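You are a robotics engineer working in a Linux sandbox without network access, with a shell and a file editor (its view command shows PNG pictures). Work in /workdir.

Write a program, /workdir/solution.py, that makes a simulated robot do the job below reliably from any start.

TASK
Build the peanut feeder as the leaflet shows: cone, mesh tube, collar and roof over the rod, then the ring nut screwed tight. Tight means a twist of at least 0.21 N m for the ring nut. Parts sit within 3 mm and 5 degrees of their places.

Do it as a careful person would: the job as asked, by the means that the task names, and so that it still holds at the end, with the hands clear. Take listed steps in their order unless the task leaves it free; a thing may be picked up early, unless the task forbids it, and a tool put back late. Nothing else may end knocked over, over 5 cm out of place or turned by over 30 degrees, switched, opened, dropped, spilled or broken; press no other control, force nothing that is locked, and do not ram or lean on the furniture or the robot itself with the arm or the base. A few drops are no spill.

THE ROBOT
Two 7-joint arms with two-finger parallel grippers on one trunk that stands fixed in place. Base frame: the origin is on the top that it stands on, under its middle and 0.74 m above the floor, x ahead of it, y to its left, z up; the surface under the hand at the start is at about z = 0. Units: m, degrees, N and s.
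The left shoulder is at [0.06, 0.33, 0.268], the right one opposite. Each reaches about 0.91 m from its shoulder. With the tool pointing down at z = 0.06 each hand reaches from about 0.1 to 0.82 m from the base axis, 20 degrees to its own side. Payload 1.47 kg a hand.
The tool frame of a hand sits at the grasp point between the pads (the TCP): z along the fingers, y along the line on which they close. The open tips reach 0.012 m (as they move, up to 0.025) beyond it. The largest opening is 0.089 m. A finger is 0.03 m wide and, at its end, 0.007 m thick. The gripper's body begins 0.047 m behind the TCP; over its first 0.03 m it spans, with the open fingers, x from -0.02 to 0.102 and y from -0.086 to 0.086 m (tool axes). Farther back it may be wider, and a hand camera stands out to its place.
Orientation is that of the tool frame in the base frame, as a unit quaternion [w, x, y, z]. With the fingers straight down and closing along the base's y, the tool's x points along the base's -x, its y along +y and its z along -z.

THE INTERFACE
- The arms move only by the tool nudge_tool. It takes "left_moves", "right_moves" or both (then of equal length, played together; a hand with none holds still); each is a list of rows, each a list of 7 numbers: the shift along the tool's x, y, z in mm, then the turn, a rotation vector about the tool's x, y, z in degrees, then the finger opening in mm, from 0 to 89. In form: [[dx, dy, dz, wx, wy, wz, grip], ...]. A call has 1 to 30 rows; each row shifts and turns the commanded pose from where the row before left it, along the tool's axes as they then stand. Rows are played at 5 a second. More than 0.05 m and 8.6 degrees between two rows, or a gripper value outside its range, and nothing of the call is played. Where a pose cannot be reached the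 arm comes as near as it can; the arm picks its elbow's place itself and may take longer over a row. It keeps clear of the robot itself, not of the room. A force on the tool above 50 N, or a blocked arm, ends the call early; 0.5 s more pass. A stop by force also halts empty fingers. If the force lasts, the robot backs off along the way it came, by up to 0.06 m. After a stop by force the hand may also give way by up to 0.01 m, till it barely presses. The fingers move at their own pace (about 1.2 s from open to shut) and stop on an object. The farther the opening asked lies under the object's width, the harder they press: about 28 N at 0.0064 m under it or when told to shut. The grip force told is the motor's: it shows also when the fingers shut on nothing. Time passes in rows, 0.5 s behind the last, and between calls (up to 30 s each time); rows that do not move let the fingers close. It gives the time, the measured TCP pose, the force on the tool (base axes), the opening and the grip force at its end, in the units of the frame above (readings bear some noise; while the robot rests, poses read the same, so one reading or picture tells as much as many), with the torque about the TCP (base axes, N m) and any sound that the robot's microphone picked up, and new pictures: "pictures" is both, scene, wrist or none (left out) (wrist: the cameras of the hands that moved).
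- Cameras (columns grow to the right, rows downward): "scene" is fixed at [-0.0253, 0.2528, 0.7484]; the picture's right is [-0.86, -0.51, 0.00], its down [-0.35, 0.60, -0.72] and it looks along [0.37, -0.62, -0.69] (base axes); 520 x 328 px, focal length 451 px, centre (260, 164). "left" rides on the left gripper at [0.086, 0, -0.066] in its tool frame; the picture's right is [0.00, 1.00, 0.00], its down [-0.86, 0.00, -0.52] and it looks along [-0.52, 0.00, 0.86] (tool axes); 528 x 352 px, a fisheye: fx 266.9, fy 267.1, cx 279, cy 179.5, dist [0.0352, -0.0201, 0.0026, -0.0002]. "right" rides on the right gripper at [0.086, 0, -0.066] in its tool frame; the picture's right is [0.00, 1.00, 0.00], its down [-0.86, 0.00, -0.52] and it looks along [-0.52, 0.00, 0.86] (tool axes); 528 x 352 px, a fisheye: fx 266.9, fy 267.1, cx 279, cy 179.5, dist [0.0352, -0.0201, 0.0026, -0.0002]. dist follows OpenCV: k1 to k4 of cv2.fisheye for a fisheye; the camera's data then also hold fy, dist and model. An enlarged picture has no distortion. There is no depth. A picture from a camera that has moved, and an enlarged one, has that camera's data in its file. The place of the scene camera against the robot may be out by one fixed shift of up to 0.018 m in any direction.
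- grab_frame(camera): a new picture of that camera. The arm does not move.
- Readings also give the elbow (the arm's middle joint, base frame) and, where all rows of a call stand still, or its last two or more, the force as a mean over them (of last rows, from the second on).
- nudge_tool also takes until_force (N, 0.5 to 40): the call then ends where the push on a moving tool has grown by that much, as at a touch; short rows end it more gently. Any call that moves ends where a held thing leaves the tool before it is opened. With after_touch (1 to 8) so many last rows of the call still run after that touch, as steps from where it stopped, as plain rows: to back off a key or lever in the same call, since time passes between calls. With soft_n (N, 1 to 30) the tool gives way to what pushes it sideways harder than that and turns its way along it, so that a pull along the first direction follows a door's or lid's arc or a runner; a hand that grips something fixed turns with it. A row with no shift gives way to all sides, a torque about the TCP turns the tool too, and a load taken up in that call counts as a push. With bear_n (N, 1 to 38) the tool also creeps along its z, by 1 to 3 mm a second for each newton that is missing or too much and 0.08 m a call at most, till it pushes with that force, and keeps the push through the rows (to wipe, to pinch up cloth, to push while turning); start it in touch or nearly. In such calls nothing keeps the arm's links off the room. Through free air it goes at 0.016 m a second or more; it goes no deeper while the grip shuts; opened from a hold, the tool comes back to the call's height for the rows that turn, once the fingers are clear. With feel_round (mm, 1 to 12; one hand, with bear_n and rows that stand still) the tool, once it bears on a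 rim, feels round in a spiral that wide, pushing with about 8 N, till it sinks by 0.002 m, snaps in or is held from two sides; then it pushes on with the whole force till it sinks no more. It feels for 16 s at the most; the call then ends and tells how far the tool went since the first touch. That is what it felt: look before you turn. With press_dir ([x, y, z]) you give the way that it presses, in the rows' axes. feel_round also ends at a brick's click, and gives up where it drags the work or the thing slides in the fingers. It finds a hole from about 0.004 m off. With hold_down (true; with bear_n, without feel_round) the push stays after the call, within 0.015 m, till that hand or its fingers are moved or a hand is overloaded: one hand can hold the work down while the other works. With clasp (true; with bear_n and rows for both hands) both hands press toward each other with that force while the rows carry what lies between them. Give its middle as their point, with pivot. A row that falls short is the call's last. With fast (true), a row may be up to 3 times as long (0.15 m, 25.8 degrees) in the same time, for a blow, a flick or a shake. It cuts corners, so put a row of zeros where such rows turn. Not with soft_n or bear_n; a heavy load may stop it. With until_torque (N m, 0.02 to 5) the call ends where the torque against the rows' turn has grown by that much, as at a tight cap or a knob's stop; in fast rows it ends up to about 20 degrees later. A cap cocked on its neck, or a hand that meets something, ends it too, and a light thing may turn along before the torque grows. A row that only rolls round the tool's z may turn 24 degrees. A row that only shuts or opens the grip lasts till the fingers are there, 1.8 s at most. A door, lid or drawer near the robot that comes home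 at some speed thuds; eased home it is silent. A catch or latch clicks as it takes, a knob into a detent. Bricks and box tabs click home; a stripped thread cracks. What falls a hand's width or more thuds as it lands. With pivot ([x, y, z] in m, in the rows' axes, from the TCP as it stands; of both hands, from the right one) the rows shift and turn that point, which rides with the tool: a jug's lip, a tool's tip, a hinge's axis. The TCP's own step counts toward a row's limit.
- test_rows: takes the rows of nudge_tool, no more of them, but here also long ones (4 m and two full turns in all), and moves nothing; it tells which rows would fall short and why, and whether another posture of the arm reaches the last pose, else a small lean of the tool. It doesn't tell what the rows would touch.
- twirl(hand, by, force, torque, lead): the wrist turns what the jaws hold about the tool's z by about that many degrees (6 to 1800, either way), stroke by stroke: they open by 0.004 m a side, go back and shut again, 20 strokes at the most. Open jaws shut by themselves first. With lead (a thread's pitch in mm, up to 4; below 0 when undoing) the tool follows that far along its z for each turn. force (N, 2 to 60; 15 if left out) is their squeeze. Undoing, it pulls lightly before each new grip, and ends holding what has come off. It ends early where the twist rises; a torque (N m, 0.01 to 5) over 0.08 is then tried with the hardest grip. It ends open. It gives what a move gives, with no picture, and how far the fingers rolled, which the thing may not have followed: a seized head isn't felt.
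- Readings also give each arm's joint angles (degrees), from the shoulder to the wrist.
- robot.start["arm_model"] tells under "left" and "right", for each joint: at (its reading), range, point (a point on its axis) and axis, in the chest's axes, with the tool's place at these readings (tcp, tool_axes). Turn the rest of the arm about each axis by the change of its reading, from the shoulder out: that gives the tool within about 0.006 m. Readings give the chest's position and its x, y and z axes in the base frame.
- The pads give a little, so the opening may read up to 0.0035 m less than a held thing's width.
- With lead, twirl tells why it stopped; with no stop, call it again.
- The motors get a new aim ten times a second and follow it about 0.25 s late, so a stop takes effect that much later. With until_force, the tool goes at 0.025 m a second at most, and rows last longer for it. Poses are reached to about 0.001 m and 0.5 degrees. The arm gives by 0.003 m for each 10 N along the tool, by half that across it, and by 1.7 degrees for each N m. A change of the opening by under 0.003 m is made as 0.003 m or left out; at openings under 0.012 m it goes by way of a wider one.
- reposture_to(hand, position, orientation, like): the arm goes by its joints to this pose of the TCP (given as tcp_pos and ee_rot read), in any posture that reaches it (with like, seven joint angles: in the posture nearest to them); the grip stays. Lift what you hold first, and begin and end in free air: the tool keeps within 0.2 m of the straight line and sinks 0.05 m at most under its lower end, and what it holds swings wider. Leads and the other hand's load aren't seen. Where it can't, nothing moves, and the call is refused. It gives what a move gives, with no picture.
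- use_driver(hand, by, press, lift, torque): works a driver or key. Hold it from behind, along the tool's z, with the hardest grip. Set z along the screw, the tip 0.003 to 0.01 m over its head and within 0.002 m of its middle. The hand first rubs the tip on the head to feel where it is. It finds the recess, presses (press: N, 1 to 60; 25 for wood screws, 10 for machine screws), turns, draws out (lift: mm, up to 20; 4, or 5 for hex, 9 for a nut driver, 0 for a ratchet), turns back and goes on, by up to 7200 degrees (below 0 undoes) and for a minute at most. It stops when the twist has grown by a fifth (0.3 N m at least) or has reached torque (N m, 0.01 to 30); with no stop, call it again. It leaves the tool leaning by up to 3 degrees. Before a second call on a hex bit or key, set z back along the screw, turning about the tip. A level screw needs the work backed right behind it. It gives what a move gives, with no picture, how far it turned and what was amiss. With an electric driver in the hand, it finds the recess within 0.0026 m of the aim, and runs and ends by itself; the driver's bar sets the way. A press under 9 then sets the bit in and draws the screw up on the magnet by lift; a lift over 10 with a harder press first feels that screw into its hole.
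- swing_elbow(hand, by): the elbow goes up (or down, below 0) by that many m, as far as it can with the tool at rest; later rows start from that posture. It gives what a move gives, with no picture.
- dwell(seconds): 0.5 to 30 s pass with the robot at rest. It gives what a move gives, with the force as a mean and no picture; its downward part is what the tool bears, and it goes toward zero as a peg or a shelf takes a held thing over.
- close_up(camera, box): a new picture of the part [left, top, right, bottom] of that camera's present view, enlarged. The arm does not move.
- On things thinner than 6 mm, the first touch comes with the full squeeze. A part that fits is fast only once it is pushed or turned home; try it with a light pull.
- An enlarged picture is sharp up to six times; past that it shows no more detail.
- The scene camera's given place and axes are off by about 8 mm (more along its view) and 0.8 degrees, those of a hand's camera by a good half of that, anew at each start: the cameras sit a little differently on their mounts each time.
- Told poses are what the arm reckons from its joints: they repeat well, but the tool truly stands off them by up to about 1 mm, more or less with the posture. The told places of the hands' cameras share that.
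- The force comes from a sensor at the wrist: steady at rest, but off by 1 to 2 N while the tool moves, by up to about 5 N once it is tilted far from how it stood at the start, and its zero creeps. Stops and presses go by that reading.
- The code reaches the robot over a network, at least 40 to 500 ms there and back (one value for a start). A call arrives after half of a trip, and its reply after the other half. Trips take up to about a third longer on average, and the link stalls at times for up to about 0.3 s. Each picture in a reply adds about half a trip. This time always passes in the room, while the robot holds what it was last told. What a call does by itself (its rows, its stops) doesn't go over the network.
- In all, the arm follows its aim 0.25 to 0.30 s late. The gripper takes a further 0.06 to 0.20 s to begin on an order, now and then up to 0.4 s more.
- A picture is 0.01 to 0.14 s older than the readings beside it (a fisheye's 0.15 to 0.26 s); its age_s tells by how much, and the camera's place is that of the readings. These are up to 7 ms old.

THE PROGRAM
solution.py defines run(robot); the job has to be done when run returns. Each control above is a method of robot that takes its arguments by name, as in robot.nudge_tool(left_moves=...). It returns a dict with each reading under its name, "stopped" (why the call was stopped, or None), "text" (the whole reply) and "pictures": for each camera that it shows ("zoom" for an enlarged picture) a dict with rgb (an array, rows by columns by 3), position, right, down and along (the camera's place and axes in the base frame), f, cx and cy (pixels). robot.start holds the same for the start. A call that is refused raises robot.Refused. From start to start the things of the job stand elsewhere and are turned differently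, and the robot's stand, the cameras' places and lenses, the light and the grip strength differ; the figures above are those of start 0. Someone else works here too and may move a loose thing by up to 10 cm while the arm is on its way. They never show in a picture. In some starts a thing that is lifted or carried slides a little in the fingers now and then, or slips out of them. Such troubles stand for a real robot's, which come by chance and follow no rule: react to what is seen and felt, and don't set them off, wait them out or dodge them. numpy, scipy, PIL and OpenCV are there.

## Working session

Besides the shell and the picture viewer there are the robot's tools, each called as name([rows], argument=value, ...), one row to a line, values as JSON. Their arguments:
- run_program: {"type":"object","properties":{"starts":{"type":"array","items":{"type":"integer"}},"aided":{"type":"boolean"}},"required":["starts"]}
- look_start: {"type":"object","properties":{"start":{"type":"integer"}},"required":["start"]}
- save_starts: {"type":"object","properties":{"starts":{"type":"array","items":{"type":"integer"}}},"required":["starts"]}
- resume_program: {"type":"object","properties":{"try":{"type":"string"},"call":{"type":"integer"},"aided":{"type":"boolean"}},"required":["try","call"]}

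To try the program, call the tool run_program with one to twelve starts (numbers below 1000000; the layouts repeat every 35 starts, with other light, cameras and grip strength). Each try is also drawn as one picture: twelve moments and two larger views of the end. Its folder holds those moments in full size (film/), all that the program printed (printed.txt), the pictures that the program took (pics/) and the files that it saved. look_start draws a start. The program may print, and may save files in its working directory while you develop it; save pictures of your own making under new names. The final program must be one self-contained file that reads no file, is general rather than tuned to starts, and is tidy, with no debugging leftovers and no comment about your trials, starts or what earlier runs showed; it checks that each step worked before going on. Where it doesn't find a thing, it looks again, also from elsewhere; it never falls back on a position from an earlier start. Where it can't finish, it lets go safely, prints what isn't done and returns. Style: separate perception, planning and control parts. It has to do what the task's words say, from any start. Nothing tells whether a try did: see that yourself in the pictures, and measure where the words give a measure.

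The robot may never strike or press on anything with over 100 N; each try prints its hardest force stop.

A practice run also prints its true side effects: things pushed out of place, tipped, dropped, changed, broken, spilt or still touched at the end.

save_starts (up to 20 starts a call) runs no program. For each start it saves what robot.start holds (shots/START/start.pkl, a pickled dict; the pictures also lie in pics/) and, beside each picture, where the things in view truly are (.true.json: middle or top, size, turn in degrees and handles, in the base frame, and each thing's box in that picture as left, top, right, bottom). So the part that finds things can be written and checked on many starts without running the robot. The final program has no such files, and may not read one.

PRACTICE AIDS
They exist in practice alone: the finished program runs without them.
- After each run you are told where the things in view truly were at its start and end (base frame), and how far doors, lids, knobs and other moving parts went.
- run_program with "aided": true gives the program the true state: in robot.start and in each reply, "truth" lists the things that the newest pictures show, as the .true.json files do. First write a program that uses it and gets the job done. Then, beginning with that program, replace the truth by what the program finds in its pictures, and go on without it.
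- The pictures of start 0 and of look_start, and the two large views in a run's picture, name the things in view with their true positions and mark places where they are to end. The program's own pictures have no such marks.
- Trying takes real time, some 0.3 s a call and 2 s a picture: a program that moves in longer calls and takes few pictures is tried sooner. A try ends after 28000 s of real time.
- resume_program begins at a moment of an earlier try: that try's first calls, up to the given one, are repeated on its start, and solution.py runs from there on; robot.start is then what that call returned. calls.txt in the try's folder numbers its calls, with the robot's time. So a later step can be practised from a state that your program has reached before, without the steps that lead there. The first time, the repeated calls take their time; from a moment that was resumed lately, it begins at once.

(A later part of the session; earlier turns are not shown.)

```bash
cd /workdir && cat src/90_job* src/20_camera*; cat dev/dbg.py
```

```text
# ----------------------------------------------------------------------------------------------
# The job
# ----------------------------------------------------------------------------------------------

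class Job:
    ATTEMPTS = 12

    def __init__(self, robot):
        self.robot = robot
        self.hand = Hand(robot, "right", ArmModel(robot.start, "right"))
        self.eyes = Eyes(robot, self.hand)
        self.room = Room(right_edge([self.eyes.first]), 0.6, [Leaflet(Frame(np.array([0.41, 0, 0])), 2.0)])
        self.scout = Scout(self.eyes, self.room)
        self.mover = Mover(self.hand, Planner(self.hand.arm, self.room), self.scout)
        self.failures = 0

    def azimuth(self, point):
        return bearing(point - self.hand.arm.foot)

    def park_left_arm(self):
        left = Hand(self.robot, "left", ArmModel(self.robot.start, "left"))
        left.follow(left.steps([raised(left.pose, max(LEFT_PARKED[2] - 0.03 - left.pose[2], 0)), LEFT_PARKED]))

    def survey(self):
        """Look over the table for its bounds, the leaflets and the parts, and correct the camera's mount."""
        self.hand.asked_opening = IDLE_OPENING
        wall, pictures = self.room.right_wall, []
        for x, y, yaw in ((0.26, wall + 0.13, -90), (0.4, wall / 2 + 0.03, 0), (0.28, 0.0, 90)):
            self.mover.view(np.array([x, y, 0]), yaw, -31, 0.47, above_axis=5)
            pictures.append(self.scout.look())
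        self.map_room(pictures)
        self.persist(self.calibrate, "measure the dish")
        for picture in pictures:
            picture.camera = picture.told @ self.eyes.mount
        self.map_room(pictures)

    def map_room(self, pictures):
        room = self.room
        room.bare = bare_table(pictures)
        room.right_wall, room.front_wall = right_edge(pictures) or room.right_wall, front_edge(room.bare)
        room.leaflets = find_leaflets(pictures, room.front_wall)

    def calibrate(self):
        self.find(DISH)
        close_ups, places = [], []
        for side, lean in ((90, -30), (0, 0), (-90, 25)):
            self.mover.view_feeder(self.azimuth(self.room.places[DISH].p) + side, lean)
            places.append(self.scout.check(DISH, 0.014).p)
            close_ups.append(self.scout.close_ups[DISH])
        if not self.scout.calibrate(close_ups, places):
            raise Trouble("the views of the dish do not agree")

    def find(self, shape):
        """Look for a thing where it last was and then all over the table, unless its place is known."""
        points = [np.array([x, y, 0]) for x in (0.18, 0.42) for y in np.linspace(self.room.right_wall + 0.12, 0.08, 4)]
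        if shape in self.room.last_seen:
            last = self.room.last_seen[shape]
            points = [last] + sorted(points, key=lambda point: np.linalg.norm(point - last))
        for side in (0, 80, -80):
            for point in points:
                if shape in self.room.places:
                    return
                try:
                    self.mover.view(point, self.azimuth(point) + side, 0, 0.38)
                    self.scout.look()
                except NoWay:
                    continue
            if shape is not DISH:
                self.room.upset.add(shape)
        if shape not in self.room.places:
            raise GiveUp(f"the {shape.name} is nowhere to be seen")

    def persist(self, step, purpose):
        """Repeat a step till it reports no trouble."""
        for self.failures in range(self.ATTEMPTS):
            try:
                return step()
            except Trouble as trouble:
                print(f"Trying again to {purpose}: {trouble}.")
        raise GiveUp(f"could not {purpose}")

    def fetch(self, part):
        """Get a part into the hand, in a grip with which it can go over the rod."""
        for _ in range(3):
            self.find(part)
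            try:
                self.mover.pick(part)
            except NoWay:
                self.room.lose(part)
                raise
            if self.mover.reaches_rod():
                return
            self.mover.lay_aside()
        raise Trouble(f"no grip on the {part.name} reaches the rod")

    def inspect(self, part, height):
        """Look at a part on the feeder, from more than one side if need be; returns its place if it sits right."""
        self.find(DISH)
        for side in (0, 70, -140):
            self.mover.view_feeder(self.hand.pose[3] + side, 10 if part is NUT else -5)
            place = self.scout.measure_on_feeder(part, height)
            if place:
                x, y, z = self.room.places[DISH].inner(place.outer(part.middle)) - part.middle
                if np.hypot(x, y) < 0.005 and -0.006 < z - height < 0.004 and place.tilt < 5:
                    return place
        if not place:
            raise Lost(f"the {part.name} does not show on the feeder")
        self.room.places[part] = place
        raise Trouble(f"the {part.name} sits askew")

    def add(self, part):
        """Put a part on the feeder and see that it sits right; one that left the fingers at the rod may be on it."""
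        self.find(DISH)
        if self.hand.held and self.failures % 2 == 0:
            self.mover.lay_aside()
        try:
            if not self.hand.held:
                self.fetch(part)
            self.mover.thread()
        except Trouble:
            if self.hand.held or part in self.room.places or not self.mover.at_rod(self.room.last_seen[part]):
                raise
        self.room.stack.append((part, part.seat))
        try:
            self.inspect(part, part.seat)
        except Trouble:
            self.room.stack.pop()
            raise

    def tighten(self):
        """Screw the nut down and see that it has gone all the way; returns the twist reached."""
        ring = self.inspect(NUT, NUT.seat - THREAD_LENGTH / 2)
        twist = self.mover.screw(ring)
        self.inspect(NUT, NUT.seat - THREAD_LENGTH)
        return twist

    def work(self, to_do):
        self.park_left_arm()
        self.survey()
        for part in PARTS:
            self.find(part)
        for part in PARTS:
            self.persist(lambda: self.add(part), to_do[0])
            to_do.pop(0)
        twist = self.persist(self.tighten, to_do[0])
        to_do.pop(0)
        print(f"The feeder is built; the nut was tightened with {twist:.2f} N m.")

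    def leave(self):
        """Put down whatever is held and take the hand clear."""
        try:
            if self.hand.held:
                self.mover.lay_aside()
            self.mover.rise()
            self.hand.line(raised(self.hand.pose, 0.05))
        except (Trouble, self.robot.Refused) as trouble:
            print(f"The hand could not leave as planned: {trouble}.")


def run(robot):
    job = Job(robot)
    to_do = [f"put on the {part.name}" for part in PARTS] + ["tighten the nut"]
    try:
        job.work(to_do)
    except (GiveUp, Trouble, robot.Refused) as reason:
        print(f"Stopped: {reason}. Not done: {', '.join(to_do)}.")
    job.leave()


# ----------------------------------------------------------------------------------------------
# Perception: pictures and colours
# ----------------------------------------------------------------------------------------------

class Lens:
    """Pinhole or fisheye projection between camera axes and pixels."""

    def __init__(self, data):
        self.f = np.array([data["f"], data.get("fy", data["f"])])
        self.c = np.array([data["cx"], data["cy"]])
        self.k = np.array(data["dist"]) if data.get("model") == "fisheye" else None
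        self.size = np.array(data["rgb"].shape[1::-1])

    def project(self, q):
        if self.k is None:
            return q[..., :2] / np.maximum(q[..., 2:], 1e-4) * self.f + self.c
        r = np.hypot(q[..., 0], q[..., 1]) + 1e-12
        t = np.arctan2(r, q[..., 2])
        d = t * np.polyval([*self.k[::-1], 1.0], np.minimum(t, 1.5) ** 2)
        return q[..., :2] * (d / r)[..., None] * self.f + self.c

    def shows(self, uv, border=2):
        inside = np.all((uv > border) & (uv < self.size - 1 - border), axis=-1)
        if self.k is None:
            return inside
        return inside & (np.linalg.norm((uv - self.c) / self.f, axis=-1) < FISHEYE_FIELD)


def log_colours(rgb, blur):
    """Per pixel: red against green, blue against yellow, and brightness, all as logarithms."""
    r, g, b = cv2.split(np.log(cv2.GaussianBlur(rgb.astype(np.float32), (0, 0), blur) + 6))
    return np.dstack([r - g, b - (r + g) / 2, (r + g + b) / 3])


def wood_colour(rgb):
    """The table's colour in a picture that shows a good deal of it."""
    c = log_colours(rgb, 1.0)
    return np.median(c[(c[..., 0] > 0.05) & (c[..., 1] < -0.25) & (c[..., 2] > 3.6)], axis=0)


def likeness(c, material):
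    """How much (0 to 1) log colours, taken relative to the table's, look like a material."""
    red, blue, bright = c[..., 0], c[..., 1], c[..., 2]
    if material == "wood":
        return ramp(np.hypot(1.4 * red, blue), 0.2, 0.1) * ramp(bright, -2.0, -1.6)
    if material == "green":
        return ramp(red + 0.3 * blue, -0.1, -0.22) * ramp(blue, 0.1, 0.25)
    if material == "yellow":
        return ramp(blue, -0.3, -0.8)
    if material == "brass":
        return ramp(blue, -0.1, -0.3) * ramp(red, -0.2, -0.1)
    grey = ramp(blue, 0.05, 0.2) * ramp(red + 0.3 * blue, -0.2, -0.12)
    if material == "steel":
        return grey * ramp(bright, -1.2, -0.8)
    if material == "paper":
        return grey * ramp(bright, -0.9, -0.5)
    return np.maximum(grey * ramp(bright, 0.0, -0.4), ramp(bright, -1.4, -1.9) * ramp(red, -0.45, -0.3))


class Picture:
    """A picture with the camera's told place and the corrected one."""

    def __init__(self, data, mount, wood):
        self.lens = Lens(data)
        axes = np.array([data["right"], data["down"], data["along"]], float).T
        self.told = Frame(np.array(data["position"], float), Rotation.from_matrix(axes).as_matrix())
        self.camera = self.told @ mount
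        self.rgb = data["rgb"]
        self.smooth = cv2.GaussianBlur(self.rgb.astype(np.float32), (0, 0), 0.8)
        self.colours = log_colours(self.rgb, 0.8) - wood.astype(np.float32)
        self.free = self.lens.shows(np.moveaxis(np.indices(self.lens.size), 0, -1)).T.astype(np.float32, order="C")
        self.maps = {}

    def project(self, points):
        return self.lens.project(self.camera.inner(points))

    def pixel_size(self, point):
        return max(np.linalg.norm(self.camera.inner(point)), 0.03) / self.lens.f[0]

    def cover(self, points):
        """Leave out the pixels behind the hull of these points."""
        uv = np.clip(self.project(points), -1e4, 1e4)
        cv2.fillConvexPoly(self.free, cv2.convexHull(np.round(uv).astype(np.int32)), 0.0)

    def material(self, name):
        if name not in self.maps:
            self.maps[name] = likeness(self.colours, name).astype(np.float32)
        return self.maps[name]

    def busy(self, radius):
        """The strength of the edges round each pixel, 0 in plain patches wider than twice the radius."""
        if radius not in self.maps:
            edges = 2 * np.linalg.norm(np.dstack(np.gradient(self.smooth, axis=(0, 1))), axis=-1)
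            self.maps[radius] = cv2.morphologyEx(edges, cv2.MORPH_CLOSE, np.ones((2 * radius + 1,) * 2))
        return self.maps[radius]

    def mesh(self, point):
        """How much (0 to 1) each pixel looks like wire mesh that is as far away as the point."""
        return ramp(self.busy(int(0.003 / self.pixel_size(point))) / (np.linalg.norm(self.smooth, axis=-1) + 40), 0.06, 0.11)

    @staticmethod
    def sample(image, uv):
        count = uv.size // 2
        block = np.resize(np.clip(uv, -1e4, 1e4).astype(np.float32), (count // 256 + 1, 256, 2))
        values = cv2.remap(image, block, None, cv2.INTER_LINEAR)
        return values.reshape(-1, *image.shape[2:])[:count].reshape(uv.shape[:-1] + image.shape[2:])


# ---------------- dev wrapper: logs calls, fits and plans to files
import pickle, time, os, traceback, sys
np.set_printoptions(precision=4,suppress=True,linewidth=200)
_NAMES={'feeder dish':DISH,'feeder cone':CONE,'mesh tube':TUBE,'tube collar':COLLAR,'feeder roof':ROOF,'ring nut':NUT}
_L=dict(log=[],txt=[],truth={},fits=[],t0=time.process_time())
def _say(*a): _L['txt'].append('[%d] '%(len(_L['log'])-1)+' '.join(str(x) for x in a))
def _mm(v): return np.round(1000*np.array(v),1).tolist()
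class _Logged:
    def __init__(s,robot): s._r=robot; s.start=robot.start; s.Refused=robot.Refused; _L['log'].append(('start',{},robot.start))
    def __getattr__(s,name):
        def call(**kw):
            r=getattr(s._r,name)(**kw); _L['log'].append((name,kw,r))
            if r.get('truth'): _L['truth']={_NAMES[t['name']]:t for t in r['truth'] if t['name'] in _NAMES}
            if 'right_tcp_pos' in r and name not in('grab_frame','close_up'):
                f=sys._getframe(1); who=[]
                while f and len(who)<3:
                    if f.f_code.co_name not in('send','follow','line','w','call'): who.append(f.f_code.co_name)
                    f=f.f_back
                rows=kw.get('right_moves') or kw.get('left_moves') or []
                snd=[l[:80] for l in r['text'].split('\n') if 'sound' in l.lower() or 'heard' in l.lower()]
                _say('  ',name[:5],'<'.join(who),len(rows),{k:v for k,v in kw.items() if k in('until_force','bear_n','until_torque','feel_round')} or '','t',r['time'],'p',_mm(r['right_tcp_pos']),'F',r['right_contact_force'],'Tz',r['right_ft_torque'][2],'w',_mm(r['right_grip_width']),(r['stopped'] or '')[:150],snd or '')
            return r
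        return call
def _terr(shape,place):
    t=_L['truth'].get(shape)
    if not t: return ''
    c=place.outer((0.079 if shape is DISH else .0195 if shape is NUT else shape.height/2)*UP)
    return 'err %s tilt %.1f/%s'%(_mm(c-t['centre']),place.tilt,t['tilt'])+(' yaw %.0f/%s'%(bearing(place.R[:,0]),t['yaw']) if shape is NUT else '')
def _wrap(cls,name,after):
    f=getattr(cls,name)
    def w(s,*a,**k):
        r=f(s,*a,**k); after(s,r,*a,**k); return r
    setattr(cls,name,w)
_f0=Eyes.fit
def _fit(s,things,pictures,reach,obstacles=(),shifts=()):
    who=sys._getframe(1).f_code.co_name; F=lambda f:(f.p.copy(),f.R.copy())
    rec=dict(idx=len(_L['log'])-1,who=who,things=[([(a.name,h) for a,h in t.layers],F(t.place),t.doubt,t.axes,t.measured and [m.name for m in t.measured]) for t in things],
      pics=[(p._idx,np.packbits(p.free>.5)) for p in pictures],reach=reach,obs=[(a.name,F(f)) for a,f in obstacles],mount=F(s.mount),cert=s.certainty,wood=s.wood)
    rec["shifts"]=shifts; r=_f0(s,things,pictures,reach,obstacles,shifts); rec['out']=[(F(t.place),t.match) for t in things]; _L['fits'].append(rec)
    for t in things if who not in('<lambda>',) or sys._getframe(2).f_code.co_name=='confirm' else ():
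        sh,pl=t.bodies()[0]; _say('fit',who,sh.name,_mm(pl.p),'match %.2f'%t.match,_terr(sh,pl))
    if who=='calibrate' and len(pictures)>1: _say('mount',_mm(r.new_mount.p),Rotation.from_matrix(r.new_mount.R).as_rotvec(degrees=True).round(2),'sd',(np.sqrt(np.diag(np.linalg.inv(r.new_certainty)))*np.repeat([1000,57.3],3)).round(2))
    return r
Eyes.fit=_fit
_wrap(Eyes,'develop',lambda s,r,*a:setattr(r,'_idx',len(_L['log'])-1))
def _route(s,r,q,start,stretches,costs,load,touching=()):
    sw,c,n=r; q2,sl=s.play(sw[-1] if len(sw) else q,np.vstack([start,c])[None],load); _L['q']=q2[0]
    _say('route to',(c[-1]*[1000,1000,1000,1,1,1]).round().tolist(),'cost %.1f min %.1f slack %.0f'%(costs[n],costs.min(),1000*sl[0]),'SWING' if len(sw) else '','cpu %.0f'%(time.process_time()-_L['t0']))
_wrap(Planner,'route',_route)
_wrap(Mover,'travel',lambda s,r,*a,**k:_say('arrived; joint miss %.0f'%np.degrees(np.abs(s.hand.q-_L['q']).max()),np.degrees(s.hand.q).round()))
_wrap(Job,'map_room',lambda s,r,*a:_say('room',round(s.room.right_wall,3),round(s.room.front_wall,3),[(l.foot.p[:2].round(3).tolist(),round(bearing(l.foot.R[:,0]))) for l in s.room.leaflets]))
_print=print
def print(*a): _say('PRINT',*a); _print(*a)
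_run=run
def run(robot):
    try: _run(_Logged(robot))
    except Exception: _say(traceback.format_exc()); _print(traceback.format_exc()[-400:])
    finally:
        _say('cpu %.0f'%(time.process_time()-_L['t0']))
        pickle.dump(_L['log'],open('log.pkl','wb')); pickle.dump(_L['fits'],open('fits.pkl','wb')); open('dbg.txt','w').write('\n'.join(_L['txt'])+'\n')
_r1=Planner.route
def _r2(s,q,start,stretches,costs,load,touching=()):
    try: return _r1(s,q,start,stretches,costs,load,touching)
    except NoWay:
        _say('NOWAY from',start.round(3),np.degrees(q).round(),'min cost %.1f'%costs.min(),stretches[costs.argmin(),0].round(3))
        r=s.room; F=lambda f:(f.p,f.R)
        _L.setdefault('noway',[]).append(dict(q=q,start=start,stretches=stretches,costs=costs,load=(load.opening,load.shape and load.shape.name,load.seat and F(load.seat)),touching=[t.name for t in touching],
          walls=(r.right_wall,r.front_wall),leaflets=[(F(l.foot),l.half_width) for l in r.leaflets],bare=r.bare,places={k.name:F(v) for k,v in r.places.items()},stack=[(a.name,h) for a,h in r.stack]))
        pickle.dump(_L['noway'][:6],open('noway.pkl','wb')); raise
Planner.route=_r2
```

```bash
cd /workdir && cat src/30_fit* src/35_table* src/40_search*
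```

```text
# ----------------------------------------------------------------------------------------------
# Perception: fitting outlines to pictures
# ----------------------------------------------------------------------------------------------

@dataclass
class Thing:
    """Shapes, each at a height above a common place, whose place a fit may change.

    `doubt` says by how much: three shifts and three turns, about the axes `axes`. After a fit,
    `match` (0 to 1) tells how well every picture bears out the silhouette that it shows best.
    """
    layers: list
    place: Frame
    doubt: tuple
    axes: np.ndarray = field(default_factory=lambda: np.eye(3))
    measured: tuple = None
    match: float = 0.0

    def bodies(self):
        return [(shape, self.place @ Frame(height * UP)) for shape, height in self.layers]


def visible_outline(picture, shape, place, fellows, others):
    """The outline without its hidden points, and how much of the silhouette that the `fellows` leave is in view."""
    points, outward, outer = shape.outline(place.inner(picture.camera.p))
    points, outward = place.outer(points), outward @ place.R.T

    def uncovered(bodies):
        hidden = [body.hides(frame.inner(picture.camera.p), frame.inner(points)) for body, frame in bodies]
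        return ~np.any(hidden + [np.zeros(len(points), bool)], axis=0)

    bare = uncovered(fellows)
    seen = bare & uncovered(others) & (picture.sample(picture.free, picture.project(points)) > 0.99)
    return points[seen], outward[seen], outer[seen], np.sum(seen & outer) / max(np.sum(bare & outer), 1)


def find_edges(picture, material, uv, normals, outer, reach, pixel):
    """The likeliest edges along each normal: their offsets in pixels, and how clear they are (0 to 1).

    An edge is clear if it runs along the outline and has a calm side, unlike a wire of the mesh;
    on the silhouette, the material should also end there.
    """
    span = max(np.ceil(reach / pixel), 3)
    offsets = np.arange(-span, span + 0.1, 0.5)

    def sample(image, across, along=0):
        line = uv[:, None] + (offsets + across)[:, None] * normals[:, None]
        return picture.sample(image, line + along * normals[:, None, ::-1] * [1, -1])

    step = np.linalg.norm(sample(picture.smooth, 1) - sample(picture.smooth, -1), axis=-1)
    crossing = np.linalg.norm(sample(picture.smooth, 0, 1) - sample(picture.smooth, 0, -1), axis=-1)
    busy, like = picture.busy(int(0.002 / pixel)), picture.material(material)
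    noise = np.hypot(1.4 * crossing, 1.2 * np.minimum(sample(busy, -5), sample(busy, 5)))
    contrast = np.sqrt(np.maximum(step ** 2 - noise ** 2, 0)) / (np.linalg.norm(sample(picture.smooth, 0), axis=-1) + 40)
    ends = np.clip(np.maximum(sample(like, -3), sample(like, -1.5)) - 0.8 * sample(like, 3), 0, 1)
    clear = ramp(np.sqrt(contrast), 0.12, 0.36) * np.where(outer[:, None], 0.5 + 0.5 * ends, 0.6)
    clear *= sample(picture.free, -3) * sample(picture.free, 3)
    before, peak, after = step[:, :-2], step[:, 1:-1], step[:, 2:]
    clear = clear[:, 1:-1] * (peak >= before) * (peak > after)
    exact = offsets[1:-1] + 0.25 * (before - after) / np.minimum(before - 2 * peak + after, -1e-9)
    best = np.argsort(-clear, axis=1)[:, :5]
    return np.take_along_axis(exact, best, 1), np.take_along_axis(clear, best, 1)


@dataclass
class Edges:
    """Outline points that move by `slopes @ x` pixels, and the edges that each of them may belong to."""
    slopes: np.ndarray
    offsets: np.ndarray
    clear: np.ndarray
    pixel_sizes: np.ndarray
    prior: np.ndarray

    def pixels(self, tolerance):
        return np.maximum(max(tolerance, 2.5e-4) / self.pixel_sizes, 0.6)

    def support(self, guesses, tolerance):
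        misses = ((guesses @ self.slopes.T)[..., None] - self.offsets) / self.pixels(tolerance)[:, None]
        return self.clear / (1 + misses ** 2 / 2) ** 2

    def worth(self, guesses, tolerance):
        return self.support(guesses, tolerance).max(axis=2).sum(axis=1) - np.sum(guesses @ self.prior * guesses, axis=1)

    def equations(self, guesses, tolerance):
        """Normal equations that draw each point to its best edge."""
        support = self.support(guesses, tolerance)
        weights = 0.2 * support.max(axis=2) / self.pixels(tolerance) ** 2
        aims = self.offsets[np.arange(len(self.offsets)), support.argmax(axis=2)]
        return self.prior + (self.slopes.T * weights[:, None]) @ self.slopes, ((weights * aims) @ self.slopes)[..., None]

    def settle(self, guesses, tolerance):
        """Improve the guesses with a shrinking tolerance, dropping the worse ones on the way."""
        for step, tolerance in enumerate(np.geomspace(tolerance, 2.5e-4, 9)):
            guesses = guesses[np.argsort(-self.support(guesses, tolerance).max(axis=2).sum(axis=1))[:max(120 >> step, 6)]]
            guesses = np.linalg.solve(*self.equations(guesses, tolerance))[..., 0]
        return guesses


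class Fit:
    """Moves things and the camera's mount till their outlines lie on the pictures' edges.

    Unknowns: the mount (6); for each picture the arm's error (3) and a bias of its edges (1);
    for each thing its place (6). Turns are in radians here.
    """

    def __init__(self, things, pictures, mount, certainty, obstacles=()):
        self.things, self.pictures, self.mount, self.obstacles = things, pictures, mount, list(obstacles)
        self.first_places = [thing.place for thing in things]
        doubts = np.concatenate([np.ones(6)] + [[4e-4] * 3 + [0.25]] * len(pictures)
                                + [np.array(thing.doubt) * np.repeat([1, np.pi / 180], 3) + 1e-6 for thing in things])
        self.prior = np.diag(doubts ** -2.0)
        self.prior[:6, :6] = certainty
        self.x = np.zeros(len(doubts))
        self.information, self.score = self.prior, 0.0

    def picture_columns(self, k):
        return slice(6 + 4 * k, 10 + 4 * k)

    def thing_columns(self, k):
        first = 6 + 4 * len(self.pictures) + 6 * k
        return slice(first, first + 6)

    @property
    def new_mount(self):
        return self.mount @ Frame(self.x[:3], turn(np.degrees(self.x[3:6])))

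    @property
    def new_certainty(self):
        return np.linalg.inv(np.linalg.inv(self.information)[:6, :6])

    def apply(self):
        for k, picture in enumerate(self.pictures):
            picture.camera = (picture.told @ self.new_mount).shifted(self.x[self.picture_columns(k)][:3])
        for k, (thing, first) in enumerate(zip(self.things, self.first_places)):
            shift, spin = self.x[self.thing_columns(k)].reshape(2, 3) @ thing.axes.T
            thing.place = Frame(first.p + shift, turn(np.degrees(spin)) @ first.R)

    def sightings(self, reach):
        """For each outline in each picture: linear equations for its points, and the edges near them."""
        bodies = [(k, shape, frame) for k, thing in enumerate(self.things) for shape, frame in thing.bodies()]
        for (j, picture), (k, shape, frame) in itertools.product(enumerate(self.pictures), bodies):
            thing, camera = self.things[k], picture.camera
            if thing.measured and shape not in thing.measured:
                continue
            fellows = [(s, f) for i, s, f in bodies if i == k and f is not frame]
            others = [(s, f) for i, s, f in bodies if i != k] + self.obstacles
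            points, outward, outer, share = visible_outline(picture, shape, frame, fellows, others)
            if len(points) < 10:
                continue
            uv = picture.project(points)
            normals = unit(picture.project(points + 1e-4 * outward) - uv)
            pixel = picture.pixel_size(frame.p)
            offsets, clear = find_edges(picture, shape.material, uv, normals, outer, reach, pixel)
            slope = np.stack([np.sum((picture.project(points + 1e-5 * e) - uv) * normals, axis=1) / 1e-5
                              for e in np.eye(3)], axis=1)
            A = np.zeros((len(points), len(self.x)))
            A[:, :6] = -np.hstack([slope @ camera.R, np.cross(points - camera.p, slope) @ camera.R])
            A[:, self.thing_columns(k)] = np.hstack([slope @ thing.axes, np.cross(points - thing.place.p, slope) @ thing.axes])
            A[:, self.picture_columns(j)][:, :3] = -slope
            offsets = offsets + (A @ self.x)[:, None]
            A[:, self.picture_columns(j)][:, 3] = outer
            yield (A, offsets, clear, np.full(len(points), pixel)), (j, k, share, outer)

    def run(self, reach, shifts=()):
        """Search widely, from many first guesses, and then twice more close to the best.

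        `shifts` tells, where that is known, how to move each picture's camera so that the outlines fit.
        """
        for k, shift in enumerate(shifts):
            self.x[self.picture_columns(k)][:3] = shift
        matches = np.zeros((len(self.pictures), len(self.things)))
        drawn = np.random.default_rng(0).multivariate_normal(self.x, np.linalg.inv(self.prior), 800, method="cholesky")
        for guesses in (drawn, drawn[:0], drawn[:0]):
            self.apply()
            found = list(self.sightings(reach))
            if not found:
                break
            edges = Edges(*map(np.concatenate, zip(*(rows for rows, _ in found))), self.prior)
            guesses = np.vstack([edges.settle(guesses, 0.08 * reach), edges.settle(self.x[None], 0.25 * reach)])
            worth = edges.worth(guesses, 0)
            self.x, self.score = guesses[np.argmax(worth)], worth.max() / len(edges.offsets)
            self.information = edges.equations(self.x[None], 0)[0][0]
            reach = max(reach / 4, 0.0015)
        for rows, (j, k, share, outer) in found:
            A, offsets, clear, pixel_sizes = rows
            support = Edges(A, offsets, ramp(clear, 0, 0.5), pixel_sizes, self.prior).support(self.x, 5e-4).max(axis=1)[outer]
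            matches[j, k] = max(matches[j, k], support.sum() / max(len(support), 20) * ramp(share, 0.1, 0.25))
        for thing, match in zip(self.things, matches.min(axis=0)):
            thing.match = match
        self.apply()
        return self


# ----------------------------------------------------------------------------------------------
# Perception: the table and what stands round it
# ----------------------------------------------------------------------------------------------

CELL = 0.005
GRID_X, GRID_Y = np.arange(-0.1, 0.9, CELL), np.arange(-1.1, 0.5, CELL)
GRID = np.stack(np.broadcast_arrays(GRID_X[:, None], GRID_Y[None], 0.0), axis=-1)


def from_above(pictures, material):
    """Per picture, maps of the table's plane: where it shows the material, and where it shows at all."""
    uvs = [picture.project(GRID) for picture in pictures]
    seen = np.array([picture.sample(picture.free, uv) for picture, uv in zip(pictures, uvs)])
    return seen * np.array([p.sample(p.material(material), uv) for p, uv in zip(pictures, uvs)]), seen


def table_edge(wood, seen, positions, plausible):
    """Where the wood begins along the maps' second axis, or None."""
    amount, share = wood.sum(axis=0) * CELL, wood.sum(axis=0) / (seen.sum(axis=0) + 0.2)
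    before = np.repeat([1 / 6, 0], 6)
    rise = np.correlate(amount, before[::-1] - before, "same") * (1 - np.correlate(share, before, "same")) ** 2
    best = np.argmax(rise * plausible)
    return positions[best - 1:best + 1].mean() if rise[best] > 0.04 else None


def right_edge(pictures):
    wood, seen = (m.max(axis=0)[(GRID_X > 0) & (GRID_X < 0.55)] for m in from_above(pictures, "wood"))
    return table_edge(wood, seen, GRID_Y, (GRID_Y < -0.4) & (GRID_Y > -1.05))


def bare_table(pictures):
    """The map of the largest patch of wood."""
    wood = (from_above(pictures, "wood")[0].max(axis=0) > 0.6).astype(np.uint8)
    _, patches, sizes, _ = cv2.connectedComponentsWithStats(cv2.morphologyEx(wood, cv2.MORPH_OPEN, np.ones((3, 3))))
    return patches == 1 + np.argmax(sizes[1:, cv2.CC_STAT_AREA])


def front_edge(bare):
    return GRID_X[np.flatnonzero(bare.sum(axis=1) * CELL > 0.04)[-1]]


@dataclass
class Leaflet:
    """A standing leaflet: `foot` is the middle of its lower edge, with x pointing into it."""
    foot: Frame
    half_width: float = 0.215
    HEIGHT, SLOPE = 0.27, np.radians(25)

    def distance(self, points):
        x, y, z = np.moveaxis(self.foot.inner(points), -1, 0)
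        gaps = np.stack([z * np.sin(self.SLOPE) - x * np.cos(self.SLOPE), np.abs(y) - self.half_width, z - self.HEIGHT])
        return np.linalg.norm(np.maximum(gaps, 0), axis=0) + np.minimum(gaps.max(axis=0), 0)


def find_leaflets(pictures, front):
    """Leaflets show as a straight edge with wood before it and paper behind it."""
    wood = from_above(pictures, "wood")[0].max(axis=0)
    paper = from_above(pictures, "paper")[0].max(axis=0) * (1 - wood)
    edge = np.roll(wood, 2, axis=0) * np.roll(cv2.dilate(paper, np.ones((3, 1))), -2, axis=0)
    edge *= ramp(np.roll(cv2.blur(wood, (1, 16)), -9, axis=0), 0.5, 0.2)
    edge *= ((GRID_X > 0.3) & (GRID_X < front - 0.04))[:, None]
    turns, reach = np.arange(-16, 17), int(Leaflet.half_width / CELL)
    line = np.zeros((2 * reach + 1, 2 * reach + 1), np.float32)
    line[reach] = 1 / len(line)
    scores, leaflets = [], []
    for angle in turns:
        turned = cv2.warpAffine(line, cv2.getRotationMatrix2D((reach, reach), float(angle), 1), line.shape)
        shown, crossed = (cv2.filter2D(m, -1, turned, borderType=cv2.BORDER_CONSTANT)
                          for m in (edge, np.roll(wood, -4, axis=0)))
        scores.append((shown > 0.2) * (shown - crossed))
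    scores = np.array(scores)
    while scores.max() > 0.15:
        k, i, j = np.unravel_index(scores.argmax(), scores.shape)
        leaflets.append(Leaflet(Frame(GRID[i, j] - [CELL, 0, 0], turn(turns[k] * UP))))
        scores[:, :, np.abs(GRID_Y - GRID_Y[j]) < 1.8 * Leaflet.half_width] = 0
    return leaflets


# ----------------------------------------------------------------------------------------------
# Perception: spotting parts on the table
# ----------------------------------------------------------------------------------------------

def shares(picture, points, materials):
    """For each row of points: the share that is in view, and the shares of those that show each material."""
    uv = picture.project(points)
    seen = picture.sample(picture.free, uv)
    return [seen.mean(axis=1)] + [(seen * picture.sample(picture.material(name), uv)).sum(axis=1) / (seen.sum(axis=1) + 1e-6)
                                  for name in materials]


def spot(picture, layers, spots, tilts, crowded):
    """Scored places for a thing above the `spots`, best first.

    It has its colour, and wood round it; where it may be `crowded`, other colours round it count too.
    """
    shape = layers[0][0]
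    inside = np.vstack([layer.skin(-0.003, 12) + height * UP for layer, height in layers if layer is not ROD])
    directions = circle(1.0, UP, 24) + np.resize([0.02, -0.02], 24)[:, None] * UP
    found = []
    for tilt in tilts:
        core = shape.lying(tilt, 0).outer(inside)
        skin = shape.lying(tilt, 0).outer(shape.skin())
        halo = skin[np.argmax(directions @ skin.T, axis=1)] + 0.007 * directions
        likely = spots[shares(picture, spots[:, None] + core[::5], [shape.material])[1] > 0.1]
        for yaw in range(0, 360, 15) if tilt % 180 or shape is NUT else [0]:
            R = turn(yaw * UP)
            seen, wood, own = shares(picture, likely[:, None] + core @ R.T, ["wood", shape.material])
            seen_round, wood_round, own_round = shares(picture, likely[:, None] + halo @ R.T, ["wood", shape.material])
            apart = np.maximum(wood_round, crowded * (0.7 - own_round))
            score = (1 - wood) * ramp(own, 0.05, 0.25 if shape is DISH else 0.7) * apart
            score *= ramp(np.minimum(seen, seen_round), 0.2, 0.75)
            found.append(np.column_stack([score, likely, np.tile([tilt, yaw], (len(likely), 1))]))
    found = np.vstack(found)
    while len(found):
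        score, *middle, tilt, yaw = found[np.argmax(found[:, 0])]
        yield score, shape.lying(tilt, yaw).shifted(middle)
        found = found[np.linalg.norm(found[:, 1:4] - middle, axis=1) > shape.reach]


def shows_mesh(picture, place):
    """Whether most of the tube's wall, at this place, looks like mesh."""
    uv = picture.project(place.outer(circle(TUBE.radius, UP, 24)[:, None] + np.outer(np.linspace(0.015, 0.095, 9), UP)))
    seen = picture.sample(picture.free, uv)
    return np.sum(seen * picture.sample(picture.mesh(place.p), uv)) > 0.65 * seen.sum()


def silhouette(picture, shape, place, scale):
    """A mask of the body in the picture, shrunk by `scale`."""
    mask = np.zeros(np.round(scale * picture.lens.size[::-1]).astype(int), np.float32)

    def pixels(points):
        return np.round(8 * scale * np.clip(picture.project(place.outer(points)), -1e4, 1e4)).astype(np.int32)

    rims = [pixels(circle(r, UP, 24) + z * UP) for r, z in shape.profile]
    for a, b in zip(rims, rims[1:]):
        cv2.fillConvexPoly(mask, cv2.convexHull(np.vstack([a, b])), 1.0, shift=3)
    for middle, axis, radius, wire in shape.rings:
        thickness = max(round(2 * wire * scale / picture.pixel_size(place.p)), 1)
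        cv2.polylines(mask, [pixels(circle(radius, axis, 24) + middle)], True, 1.0, thickness, shift=3)
    return mask


def tumbled(picture, shape, middle):
    """Some places, unlike each other, in which a part lying near `middle` would cover most of its colour."""
    eye, scale, reach = picture.camera.p, min(picture.pixel_size(middle) / 0.0007, 1.0), 30
    own = picture.mesh(middle) if shape is TUBE else picture.material(shape.material)
    own = cv2.morphologyEx(own, cv2.MORPH_CLOSE, np.ones((int(3 / scale),) * 2))
    evidence = cv2.resize((own - 0.4) * picture.free, np.round(scale * picture.lens.size).astype(int), interpolation=cv2.INTER_AREA)
    evidence, found = np.pad(evidence, reach), []
    for tilt in {*shape.rests, *range(0, 91 if shape is TUBE else 181, 15)}:
        for yaw in range(0, 360, 15) if tilt % 180 or shape is NUT else [0]:
            place = shape.lying(tilt, yaw)
            seen_at = eye + (middle - eye) * (place.outer(shape.middle)[2] - eye[2]) / (middle - eye)[2]
            place = place.shifted(seen_at * [1, 1, 0])
            _, cover, _, best = cv2.minMaxLoc(cv2.matchTemplate(evidence, silhouette(picture, shape, place, scale), cv2.TM_CCORR))
            slopes = scale * (picture.project(seen_at + 0.001 * np.eye(3)[:2]) - picture.project(seen_at)) / 0.001
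            shift = np.linalg.solve(slopes.T, np.subtract(best, reach))
            found.append((cover * (1.05 if tilt in shape.rests else 1), place.shifted([*shift, 0])))
    places = []
    for _, place in sorted(found, key=lambda entry: -entry[0]):
        if all(angle_between(place.R[:, 2], other.R[:, 2]) > 20 for other in places):
            places.append(place)
    return places[:8]


def best_turned(picture, shape, place):
    """The place turned about its axis, and shifted a little, so that the shape covers most of its colour."""
    places = [place @ Frame(np.array([x, y, 0]), turn(yaw * UP))
              for yaw in range(0, 180, 10) for x, y in itertools.product((-0.002, 0, 0.002), repeat=2)]
    points = np.array([p.outer(shape.skin(-0.0015)) for p in places])
    return places[np.argmax(shares(picture, points, [shape.material])[1])]
```

```bash
cd /workdir && ls; ls runs 2>/dev/null | tail -20; cat dev/sh.sh; cat dev/nw.py; cat dev/vf.py; cat dev/sum.py; cat dev/x1.py
```

```text
dev
pics
runs
shots
solution.py
src
start0
022_start4
022_start5
023_start1
023_start10
023_start3
023_start4
023_start6
023_start7
023_start8
023_start9
024_start3
024_start4
024_start7
024_start8
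025_start1
025_start10
025_start12
025_start22
025_start3
025_start8
#!/bin/bash
# sh.sh RUN from to : compact dbg
d=/workdir/runs/$1
awk -F'[][]' -v a=${2:-0} -v b=${3:-9999} '($2+0>=a && $2+0<=b) || $0 !~ /^\[/' $d/dbg.txt | grep -v -E "arrived; joint miss [0-3] |nudge travel.*w [0-9.]+ +$" | sed -E "s/ +/ /g; s/'until_force': /uf/; s/stopped in row ([0-9]+) \(right hand\): /STOP\1 /; s/<<lambda>//; s/nudge //; s/, /,/g; s/the force on the tool changed by as much as asked.*/touch/" | cut -c1-${4:-170}
import sys; from bench import *
np.set_printoptions(precision=3,suppress=True,linewidth=170)
def state(g,k=0):
    run=runs(g)[-1]; d=pickle.load(open(run+'/noway.pkl','rb'))[k]; st=pickle.load(open(run+'/log.pkl','rb'))[0][2]; F=lambda f:S.Frame(*f)
    room=S.Room(*d['walls'],[S.Leaflet(F(f),w) for f,w in d['leaflets']],d['bare'],{SH[n]:F(f) for n,f in d['places'].items()},[(SH[n],h) for n,h in d['stack']])
    o,n,f=d['load']; return S.Planner(S.ArmModel(st,'right'),room),d,S.Load(o,n and SH[n],f and F(f)),[SH[n] for n in d['touching']]
def why(pl,q,way,load,touch=()):
    rec={}; f=pl.slacks
    def g(q,poses,load,touching=()):
        r=f(q,poses,load,touching)
        for k,v in r.items(): rec[k]=min(rec.get(k,1),v.min())
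        return r
    pl.slacks=g; q2,l=pl.play(q,way[None],load,touch); del pl.slacks
    return q2[0],{'least':round(1000*l[0]),**{k:round(1000*v) for k,v in rec.items() if v<.005}}
if __name__=='__main__':
    pl,d,load,touch=state(sys.argv[1]); q,start=d['q'],d['start']
    print({k:round(1000*v[0]) for k,v in pl.slacks(q[None],start[None],load).items()})
    for i in np.argsort(d['costs'])[:3]:
        st=d['stretches'][i]; print('cost %.1f'%d['costs'][i],st[0],st[-1])
        for w in list(pl.ways(start,st[0],load))[::7]:
            q2,r=why(pl,q,w,load); print('   ',r,np.degrees(q2).round(),why(pl,q2,S.yawed(st,w[-1,3]-st[0,3]),load,touch)[1])
# vf.py RUN:idx,idx ... : contact sheet of refitted fits
import sys; from bench import *
J=[]
for a in sys.argv[1:]:
    g,ids=a.split(':'); run=runs(g)[-1]; L,F=load(run); ids=[int(x) for x in ids.split(',')]
    J+=[(os.path.basename(run).replace('start',''),L,r) for r in {r['idx']:r for r in F if r['idx'] in ids}.values()]
size=400 if len(J)>6 else 520 if len(J)>4 else 700 if len(J)>1 else 900
sheet([tile(r,*refit(L,r)[:3],size,n) for n,L,r in J])
# sum.py RUNGLOB : one line per run: end state vs. goal and key events
import sys,glob,pickle,re,os,numpy as np
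for run in sorted(glob.glob('/workdir/runs/%s*'%sys.argv[1]),key=lambda r:(r.split('_start')[0],int(re.findall(r'start(\d+)',r)[0]))):
    if not os.path.exists(run+'/dbg.txt'): print(run,'no dbg'); continue
    t=open(run+'/dbg.txt').read().split('\n')
    ev=[l for l in t if 'PRINT' in l or 'heard' in l or 'Traceback' in l or ('stopped in' in l and 'as was asked' not in l and 'torque grew' not in l)]
    out=[]
    for l in ev:
        n=l.split(']')[0][1:]
        if 'PRINT' in l: out.append(n+':'+l.split('PRINT ')[1].replace('Trying again to ','').replace('put on the ','').replace('The feeder is built; the nut was tightened with','OK').split(': ',1)[-1][:60])
        elif 'Traceback' in l: out.append(n+':CRASH')
        else: out.append(n+':'+(re.findall(r'heard: [\w ]+',l) or [''])[0]+'/'+(re.findall(r'hand\): ([^;]{0,30})',l) or [''])[0])
    o=[]
    for e in out:
        if not o or o[-1].split(':',1)[1]!=e.split(':',1)[1]: o.append(e)
    print(os.path.basename(run),t[-2].split('] ')[1],'|',' | '.join(o))
def _run(robot):
    h=Hand(robot,'right',ArmModel(robot.start,'right')); h.asked_opening=0.0; p0=h.frame.p.copy()
    def show(tag):
        t={x['name']:x for x in h.reply['truth']}
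        _print(tag,_mm(h.frame.p-p0),'F',h.force.tolist(),'T',h.torque.tolist(),'yaw %.1f'%h.pose[3],'tilt %.1f'%angle_between(h.frame.R[:,2],-UP),t['feeder dish']['centre'][:2],t['feeder dish']['yaw'],t['ring nut']['yaw'])
    show('start')
    h.roll(0,1,bear_n=25); show('bear')
    h.roll(0,1); show('plain')
    h.roll(0,1); show('plain')
    h.roll(0,1,bear_n=25); show('bear')
    h.roll(0,1,bear_n=25); show('bear')
    for k in range(3):
        d=(p0-h.frame.p)*[1,1,0]@h.frame.R*1000
        h.send([[d[0],d[1],0,0,0,0,0],[0]*7],bear_n=25); show('back')
    h.roll(0,1,bear_n=2); show('light')
```

```bash
cd /workdir && bash dev/sh.sh 025_start8 30 90 190 | grep -v "fit <lambda>" | grep -v "^ " | tail -50
```

```text
[30] go<pick<fetch 1 t 71.5 p [160.7,-81.0,69.4] F [-0.3,-0.2,0.6] Tz -0.03 w 37.5 
[31] go<reach_in<pick 7 {uf8} t 73.6 p [140.5,-79.7,47.1] F [0.0,0.4,0.6] Tz 0.03 w 37.5 
[32] reach_in<pick<fetch 1 t 74.5 p [141.0,-81.2,47.3] F [-0.1,0.1,0.3] Tz 0.0 w 37.5 
[33] set_fingers<pick<fetch 1 t 76.0 p [140.9,-81.1,47.2] F [-0.1,0.3,0.4] Tz 0.01 w 17.5 
[34] rise<pick<fetch 11 t 79.1 p [140.7,-80.8,231.9] F [-0.3,0.3,-0.1] Tz 0.01 w 17.5 
[34] route to [235.0,-486.0,233.0,-140.0,42.0,0.0] cost 0.8 min 0.8 slack 61 cpu 16
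[37] route to [378.0,-361.0,232.0,-120.0,42.0,0.0] cost 0.0 min 0.0 slack 44 cpu 17
[39] go<thread<add 1 t 90.2 p [378.4,-361.4,234.9] F [0.5,-0.5,0.3] Tz 0.07 w 17.5 
[40] fit measure_over_rod cone [381.7,-353.9,187.7] match 0.78 err [-0.1,0.0,0.2] tilt 0.8/1
[40] fit measure_over_rod dish [382.0,-354.1,-0.4] match 0.75 err [-0.1,-0.2,-0.4] tilt 0.2/0
[41] go<lower_to_seat<thread 1 t 93.1 p [377.0,-361.2,210.5] F [0.2,0.0,-0.1] Tz 0.04 w 16.8 
[42] lower_to_seat<thread<add 1 t 94.0 p [378.5,-361.5,210.8] F [0.0,-0.3,0.1] Tz 0.03 w 16.8 
[43] lower<lower_to_seat<thread 13 {uf7} t 97.3 p [376.5,-362.3,193.2] F [1.4,0.0,1.0] Tz 0.08 w 16.8 
[44] lower<lower_to_seat<thread 27 {uf7} t 103.4 p [378.9,-362.6,60.8] F [-0.5,0.7,5.2] Tz 0.04 w 16.8 
[45] lower<lower_to_seat<thread 11 {uf7} t 104.6 p [378.9,-362.8,60.9] F [-0.3,-0.9,1.5] Tz 0.08 w 16.8 STOP3 the force on the tool changed by as much as was asked; the commanded pose now li
[46] go<thread<add 1 t 105.5 p [378.6,-362.3,80.4] F [0.1,-0.3,0.1] Tz 0.03 w 16.8 
[47] fit measure_over_rod cone [382.0,-355.9,23.6] match 0.79 err [-0.9,0.0,0.1] tilt 0.2/0
[47] fit measure_over_rod dish [382.5,-355.5,-0.2] match 0.77 err [-0.6,0.3,-0.2] tilt 0.1/0
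[48] go<lower_to_seat<thread 1 t 108.1 p [378.2,-363.6,80.1] F [0.3,1.0,0.5] Tz 0.02 w 16.8 
[49] lower_to_seat<thread<add 1 t 109.1 p [378.5,-363.7,80.9] F [0.0,0.0,0.5] Tz 0.04 w 16.8 
[50] lower<lower_to_seat<thread 3 {uf7} t 110.4 p [377.1,-363.2,67.9] F [0.1,-0.5,0.0] Tz 0.04 w 16.8 
[51] lower<lower_to_seat<thread 9 {uf7} t 112.9 p [378.3,-363.8,60.7] F [-0.4,0.0,0.7] Tz 0.03 w 16.8 STOP9 the force on the tool changed by as much as was asked; the commanded pose now lies
[52] set_fingers<release<thread 1 t 114.3 p [378.4,-363.8,60.6] F [0.1,-0.3,0.3] Tz 0.04 w 32.8 
[53] rise<travel<view 7 t 116.5 p [377.6,-362.8,197.6] F [0.4,0.0,0.1] Tz 0.04 w 32.8 
[53] route to [409.0,-322.0,255.0,-120.0,-5.0,0.0] cost 0.0 min 0.0 slack 36 cpu 21
[55] fit measure_on_feeder dish [381.6,-356.3,0.0] match 0.83 err [-1.4,0.5,0.0] tilt 0.2/0
[55] fit measure_on_feeder cone [381.9,-356.9,3.8] match 0.96 err [-1.1,0.1,-0.7] tilt 0.1/0
[55] route to [346.0,-194.0,189.0,-75.0,20.0,0.0] cost 0.0 min 0.0 slack 66 cpu 25
[58] go<pick<fetch 2 {uf10} t 129.8 p [342.9,-182.4,154.9] F [0.1,0.2,0.7] Tz 0.02 w 76.0 
[60] go<pick<fetch 1 t 131.3 p [341.9,-175.5,136.9] F [0.1,-0.3,-0.1] Tz 0.01 w 76.0 
[61] go<reach_in<pick 6 {uf8} t 133.4 p [339.4,-165.8,108.9] F [-0.4,-0.3,0.3] Tz -0.02 w 76.0 
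[62] reach_in<pick<fetch 1 t 134.3 p [339.7,-166.0,109.1] F [0.1,0.0,-0.1] Tz 0.01 w 76.0 
[63] set_fingers<pick<fetch 1 t 136.4 p [339.7,-166.0,109.2] F [-0.4,-0.1,0.2] Tz -0.01 w 55.3 
[64] rise<pick<fetch 11 t 139.3 p [339.9,-166.6,296.4] F [-0.4,-0.3,-0.5] Tz -0.02 w 55.3 
[64] route to [302.0,-446.0,335.0,-135.0,20.0,0.0] cost 0.8 min 0.8 slack 66 cpu 26
[65] travel<view<view_feeder 13 t 142.3 p [350.9,-346.0,319.1] F [0.3,-0.2,0.0] Tz 0.02 w 0.0 STOP9 the held thing left the tool; the commanded pose is now the measured one ['heard: thud']
[66] set_fingers<release<check_hold 1 t 143.6 p [350.7,-346.1,319.3] F [0.0,-0.3,0.4] Tz 0.01 w 16.0 
[66] PRINT Trying again to put on the mesh tube: the mesh tube slipped out of the fingers.
[66] route to [342.0,-336.0,305.0,-3.0,0.0,0.0] cost 0.0 min 0.0 slack 66 cpu 26
[69] route to [345.0,-224.0,188.0,-75.0,-8.0,0.0] cost 3.6 min 3.6 slack 66 cpu 35
[72] go<pick<fetch 4 {uf10} t 166.6 p [348.7,-236.8,89.1] F [0.5,-0.4,0.4] Tz -0.02 w 75.5 
[74] go<pick<fetch 1 t 167.9 p [349.7,-239.6,69.6] F [0.2,-0.2,0.8] Tz -0.01 w 75.5 
[75] go<reach_in<pick 6 {uf8} t 169.8 p [351.2,-244.1,40.6] F [0.1,-0.1,0.9] Tz -0.01 w 75.5 
[76] reach_in<pick<fetch 1 t 170.7 p [351.2,-243.9,39.4] F [-0.1,-0.6,0.5] Tz 0.0 w 75.5 
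[77] set_fingers<pick<fetch 1 t 172.7 p [351.2,-243.9,39.6] F [-0.1,-0.4,0.9] Tz -0.01 w 55.5 
[78] rise<pick<fetch 11 t 175.7 p [350.3,-244.8,226.7] F [0.3,-0.1,-0.4] Tz -0.02 w 55.5 
[78] Traceback (most recent call last):
ValueError: zero-size array to reduction operation maximum which has no identity

[78] cpu 35
```

```bash
cd /workdir && python3 dev/sum.py 025; cd dev && OMP_NUM_THREADS=1 python3 nw.py 025_start22 | head -30
```

```text
025_start1 cpu 63 | 160:the ring nut stops +2.9 mm from its seat. | 183:the ring nut stops +2.6 mm from its seat. | 347:OK 0.35 N m.
025_start3 cpu 107 | 32:heard: thud/the held thing left the tool | 33:the cone slipped out of the fingers. | 152:the rod does not show where it should. | 180:heard: thud/the held thing left the tool | 181:the ring nut slipped out of the fingers. | 200:the rod does not show where it should. | 221:heard: thud/the held thing left the tool | 222:the ring nut slipped out of the fingers. | 235:the fingers missed the ring nut. | 244:the ring nut is not where it was. | 290:could not ring nut. Not done: ring nut, tighten the nut.
025_start8 cpu 35 | 65:heard: thud/the held thing left the tool | 66:the mesh tube slipped out of the fingers. | 78:CRASH
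025_start10 cpu 47 | 253:OK 0.33 N m.
025_start12 cpu 57 | 173:no safe way for the arm. | 307:OK 0.33 N m.
025_start22 cpu 87 | 68:the mesh tube does not show in the hand as it should. | 120:heard: thud/the held thing left the tool | 121:the roof slipped out of the fingers. | 196:no safe way for the arm. | 229:could not tighten the nut. Not done: tighten the nut.
{'arm and furniture': 102, 'hand and furniture': 256, 'hand and parts': 66, 'hand and its work': 288, 'hand and table': 1256, 'hand and column': 223, 'hand and upper arm': 173, 'joints': 93}
cost 305.4 [  0.187  -0.225   0.253 150.      0.      0.   ] [ 0.187 -0.225  0.193 60.     0.     0.   ]
    {'least': -55, 'arm and furniture': -55} [ 17. -57.  17. 137.   7.  93.  56.] {'least': -1000, 'arm and furniture': -150}
    {'least': -32, 'arm and furniture': -32} [ 13. -47.  19. 122.   6.  98.  55.] {'least': -1000, 'arm and furniture': -189, 'joints': -13}
    {'least': -49, 'arm and furniture': -49} [ 17. -56.  21. 154.  12.  74.  39.] {'least': -1000, 'arm and furniture': -186}
    {'least': -66, 'arm and furniture': -66} [  26.  -45.   10.  146.    7.   79. -118.] {'least': -124, 'arm and furniture': -124}
cost 305.5 [ 0.187 -0.225  0.253 60.     0.     0.   ] [  0.187  -0.225   0.193 -30.      0.      0.   ]
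    {'least': -32, 'arm and furniture': -32} [ 11. -58.  20. 138.  10.  95.  70.] {'least': -1000, 'arm and furniture': -175}
    {'least': -32, 'arm and furniture': -32} [ 13. -47.  18. 122.   7.  99.  55.] {'least': -1000, 'arm and furniture': -170}
    {'least': -36, 'arm and furniture': -36} [ 13. -58.  23. 154.  14.  79.  54.] {'least': -1000, 'arm and furniture': -175}
    {'least': -35, 'arm and furniture': -35} [ 14. -47.  18. 145.  14.  81. -35.] {'least': -81, 'arm and furniture': -81}
cost 305.8 [  0.187  -0.225   0.253 -15.      0.      0.   ] [   0.187   -0.225    0.193 -105.       0.       0.   ]
    {'least': -46, 'arm and furniture': -46} [ 13. -64.  18. 148.  12.  93.  71.] {'least': -118, 'arm and furniture': -118}
    {'least': -47, 'arm and furniture': -47} [ 18. -44.  12. 120.   9. 102.  42.] {'least': -1000, 'arm and furniture': -94}
    {'least': -65, 'arm and furniture': -65} [ 17. -67.  16. 157.  13.  88.  55.] {'least': -102, 'arm and furniture': -102}
    {'least': -36, 'arm and furniture': -36} [  9. -73.  18. 158.  17.  94.  30.] {'least': -39, 'arm and furniture': -39}
```

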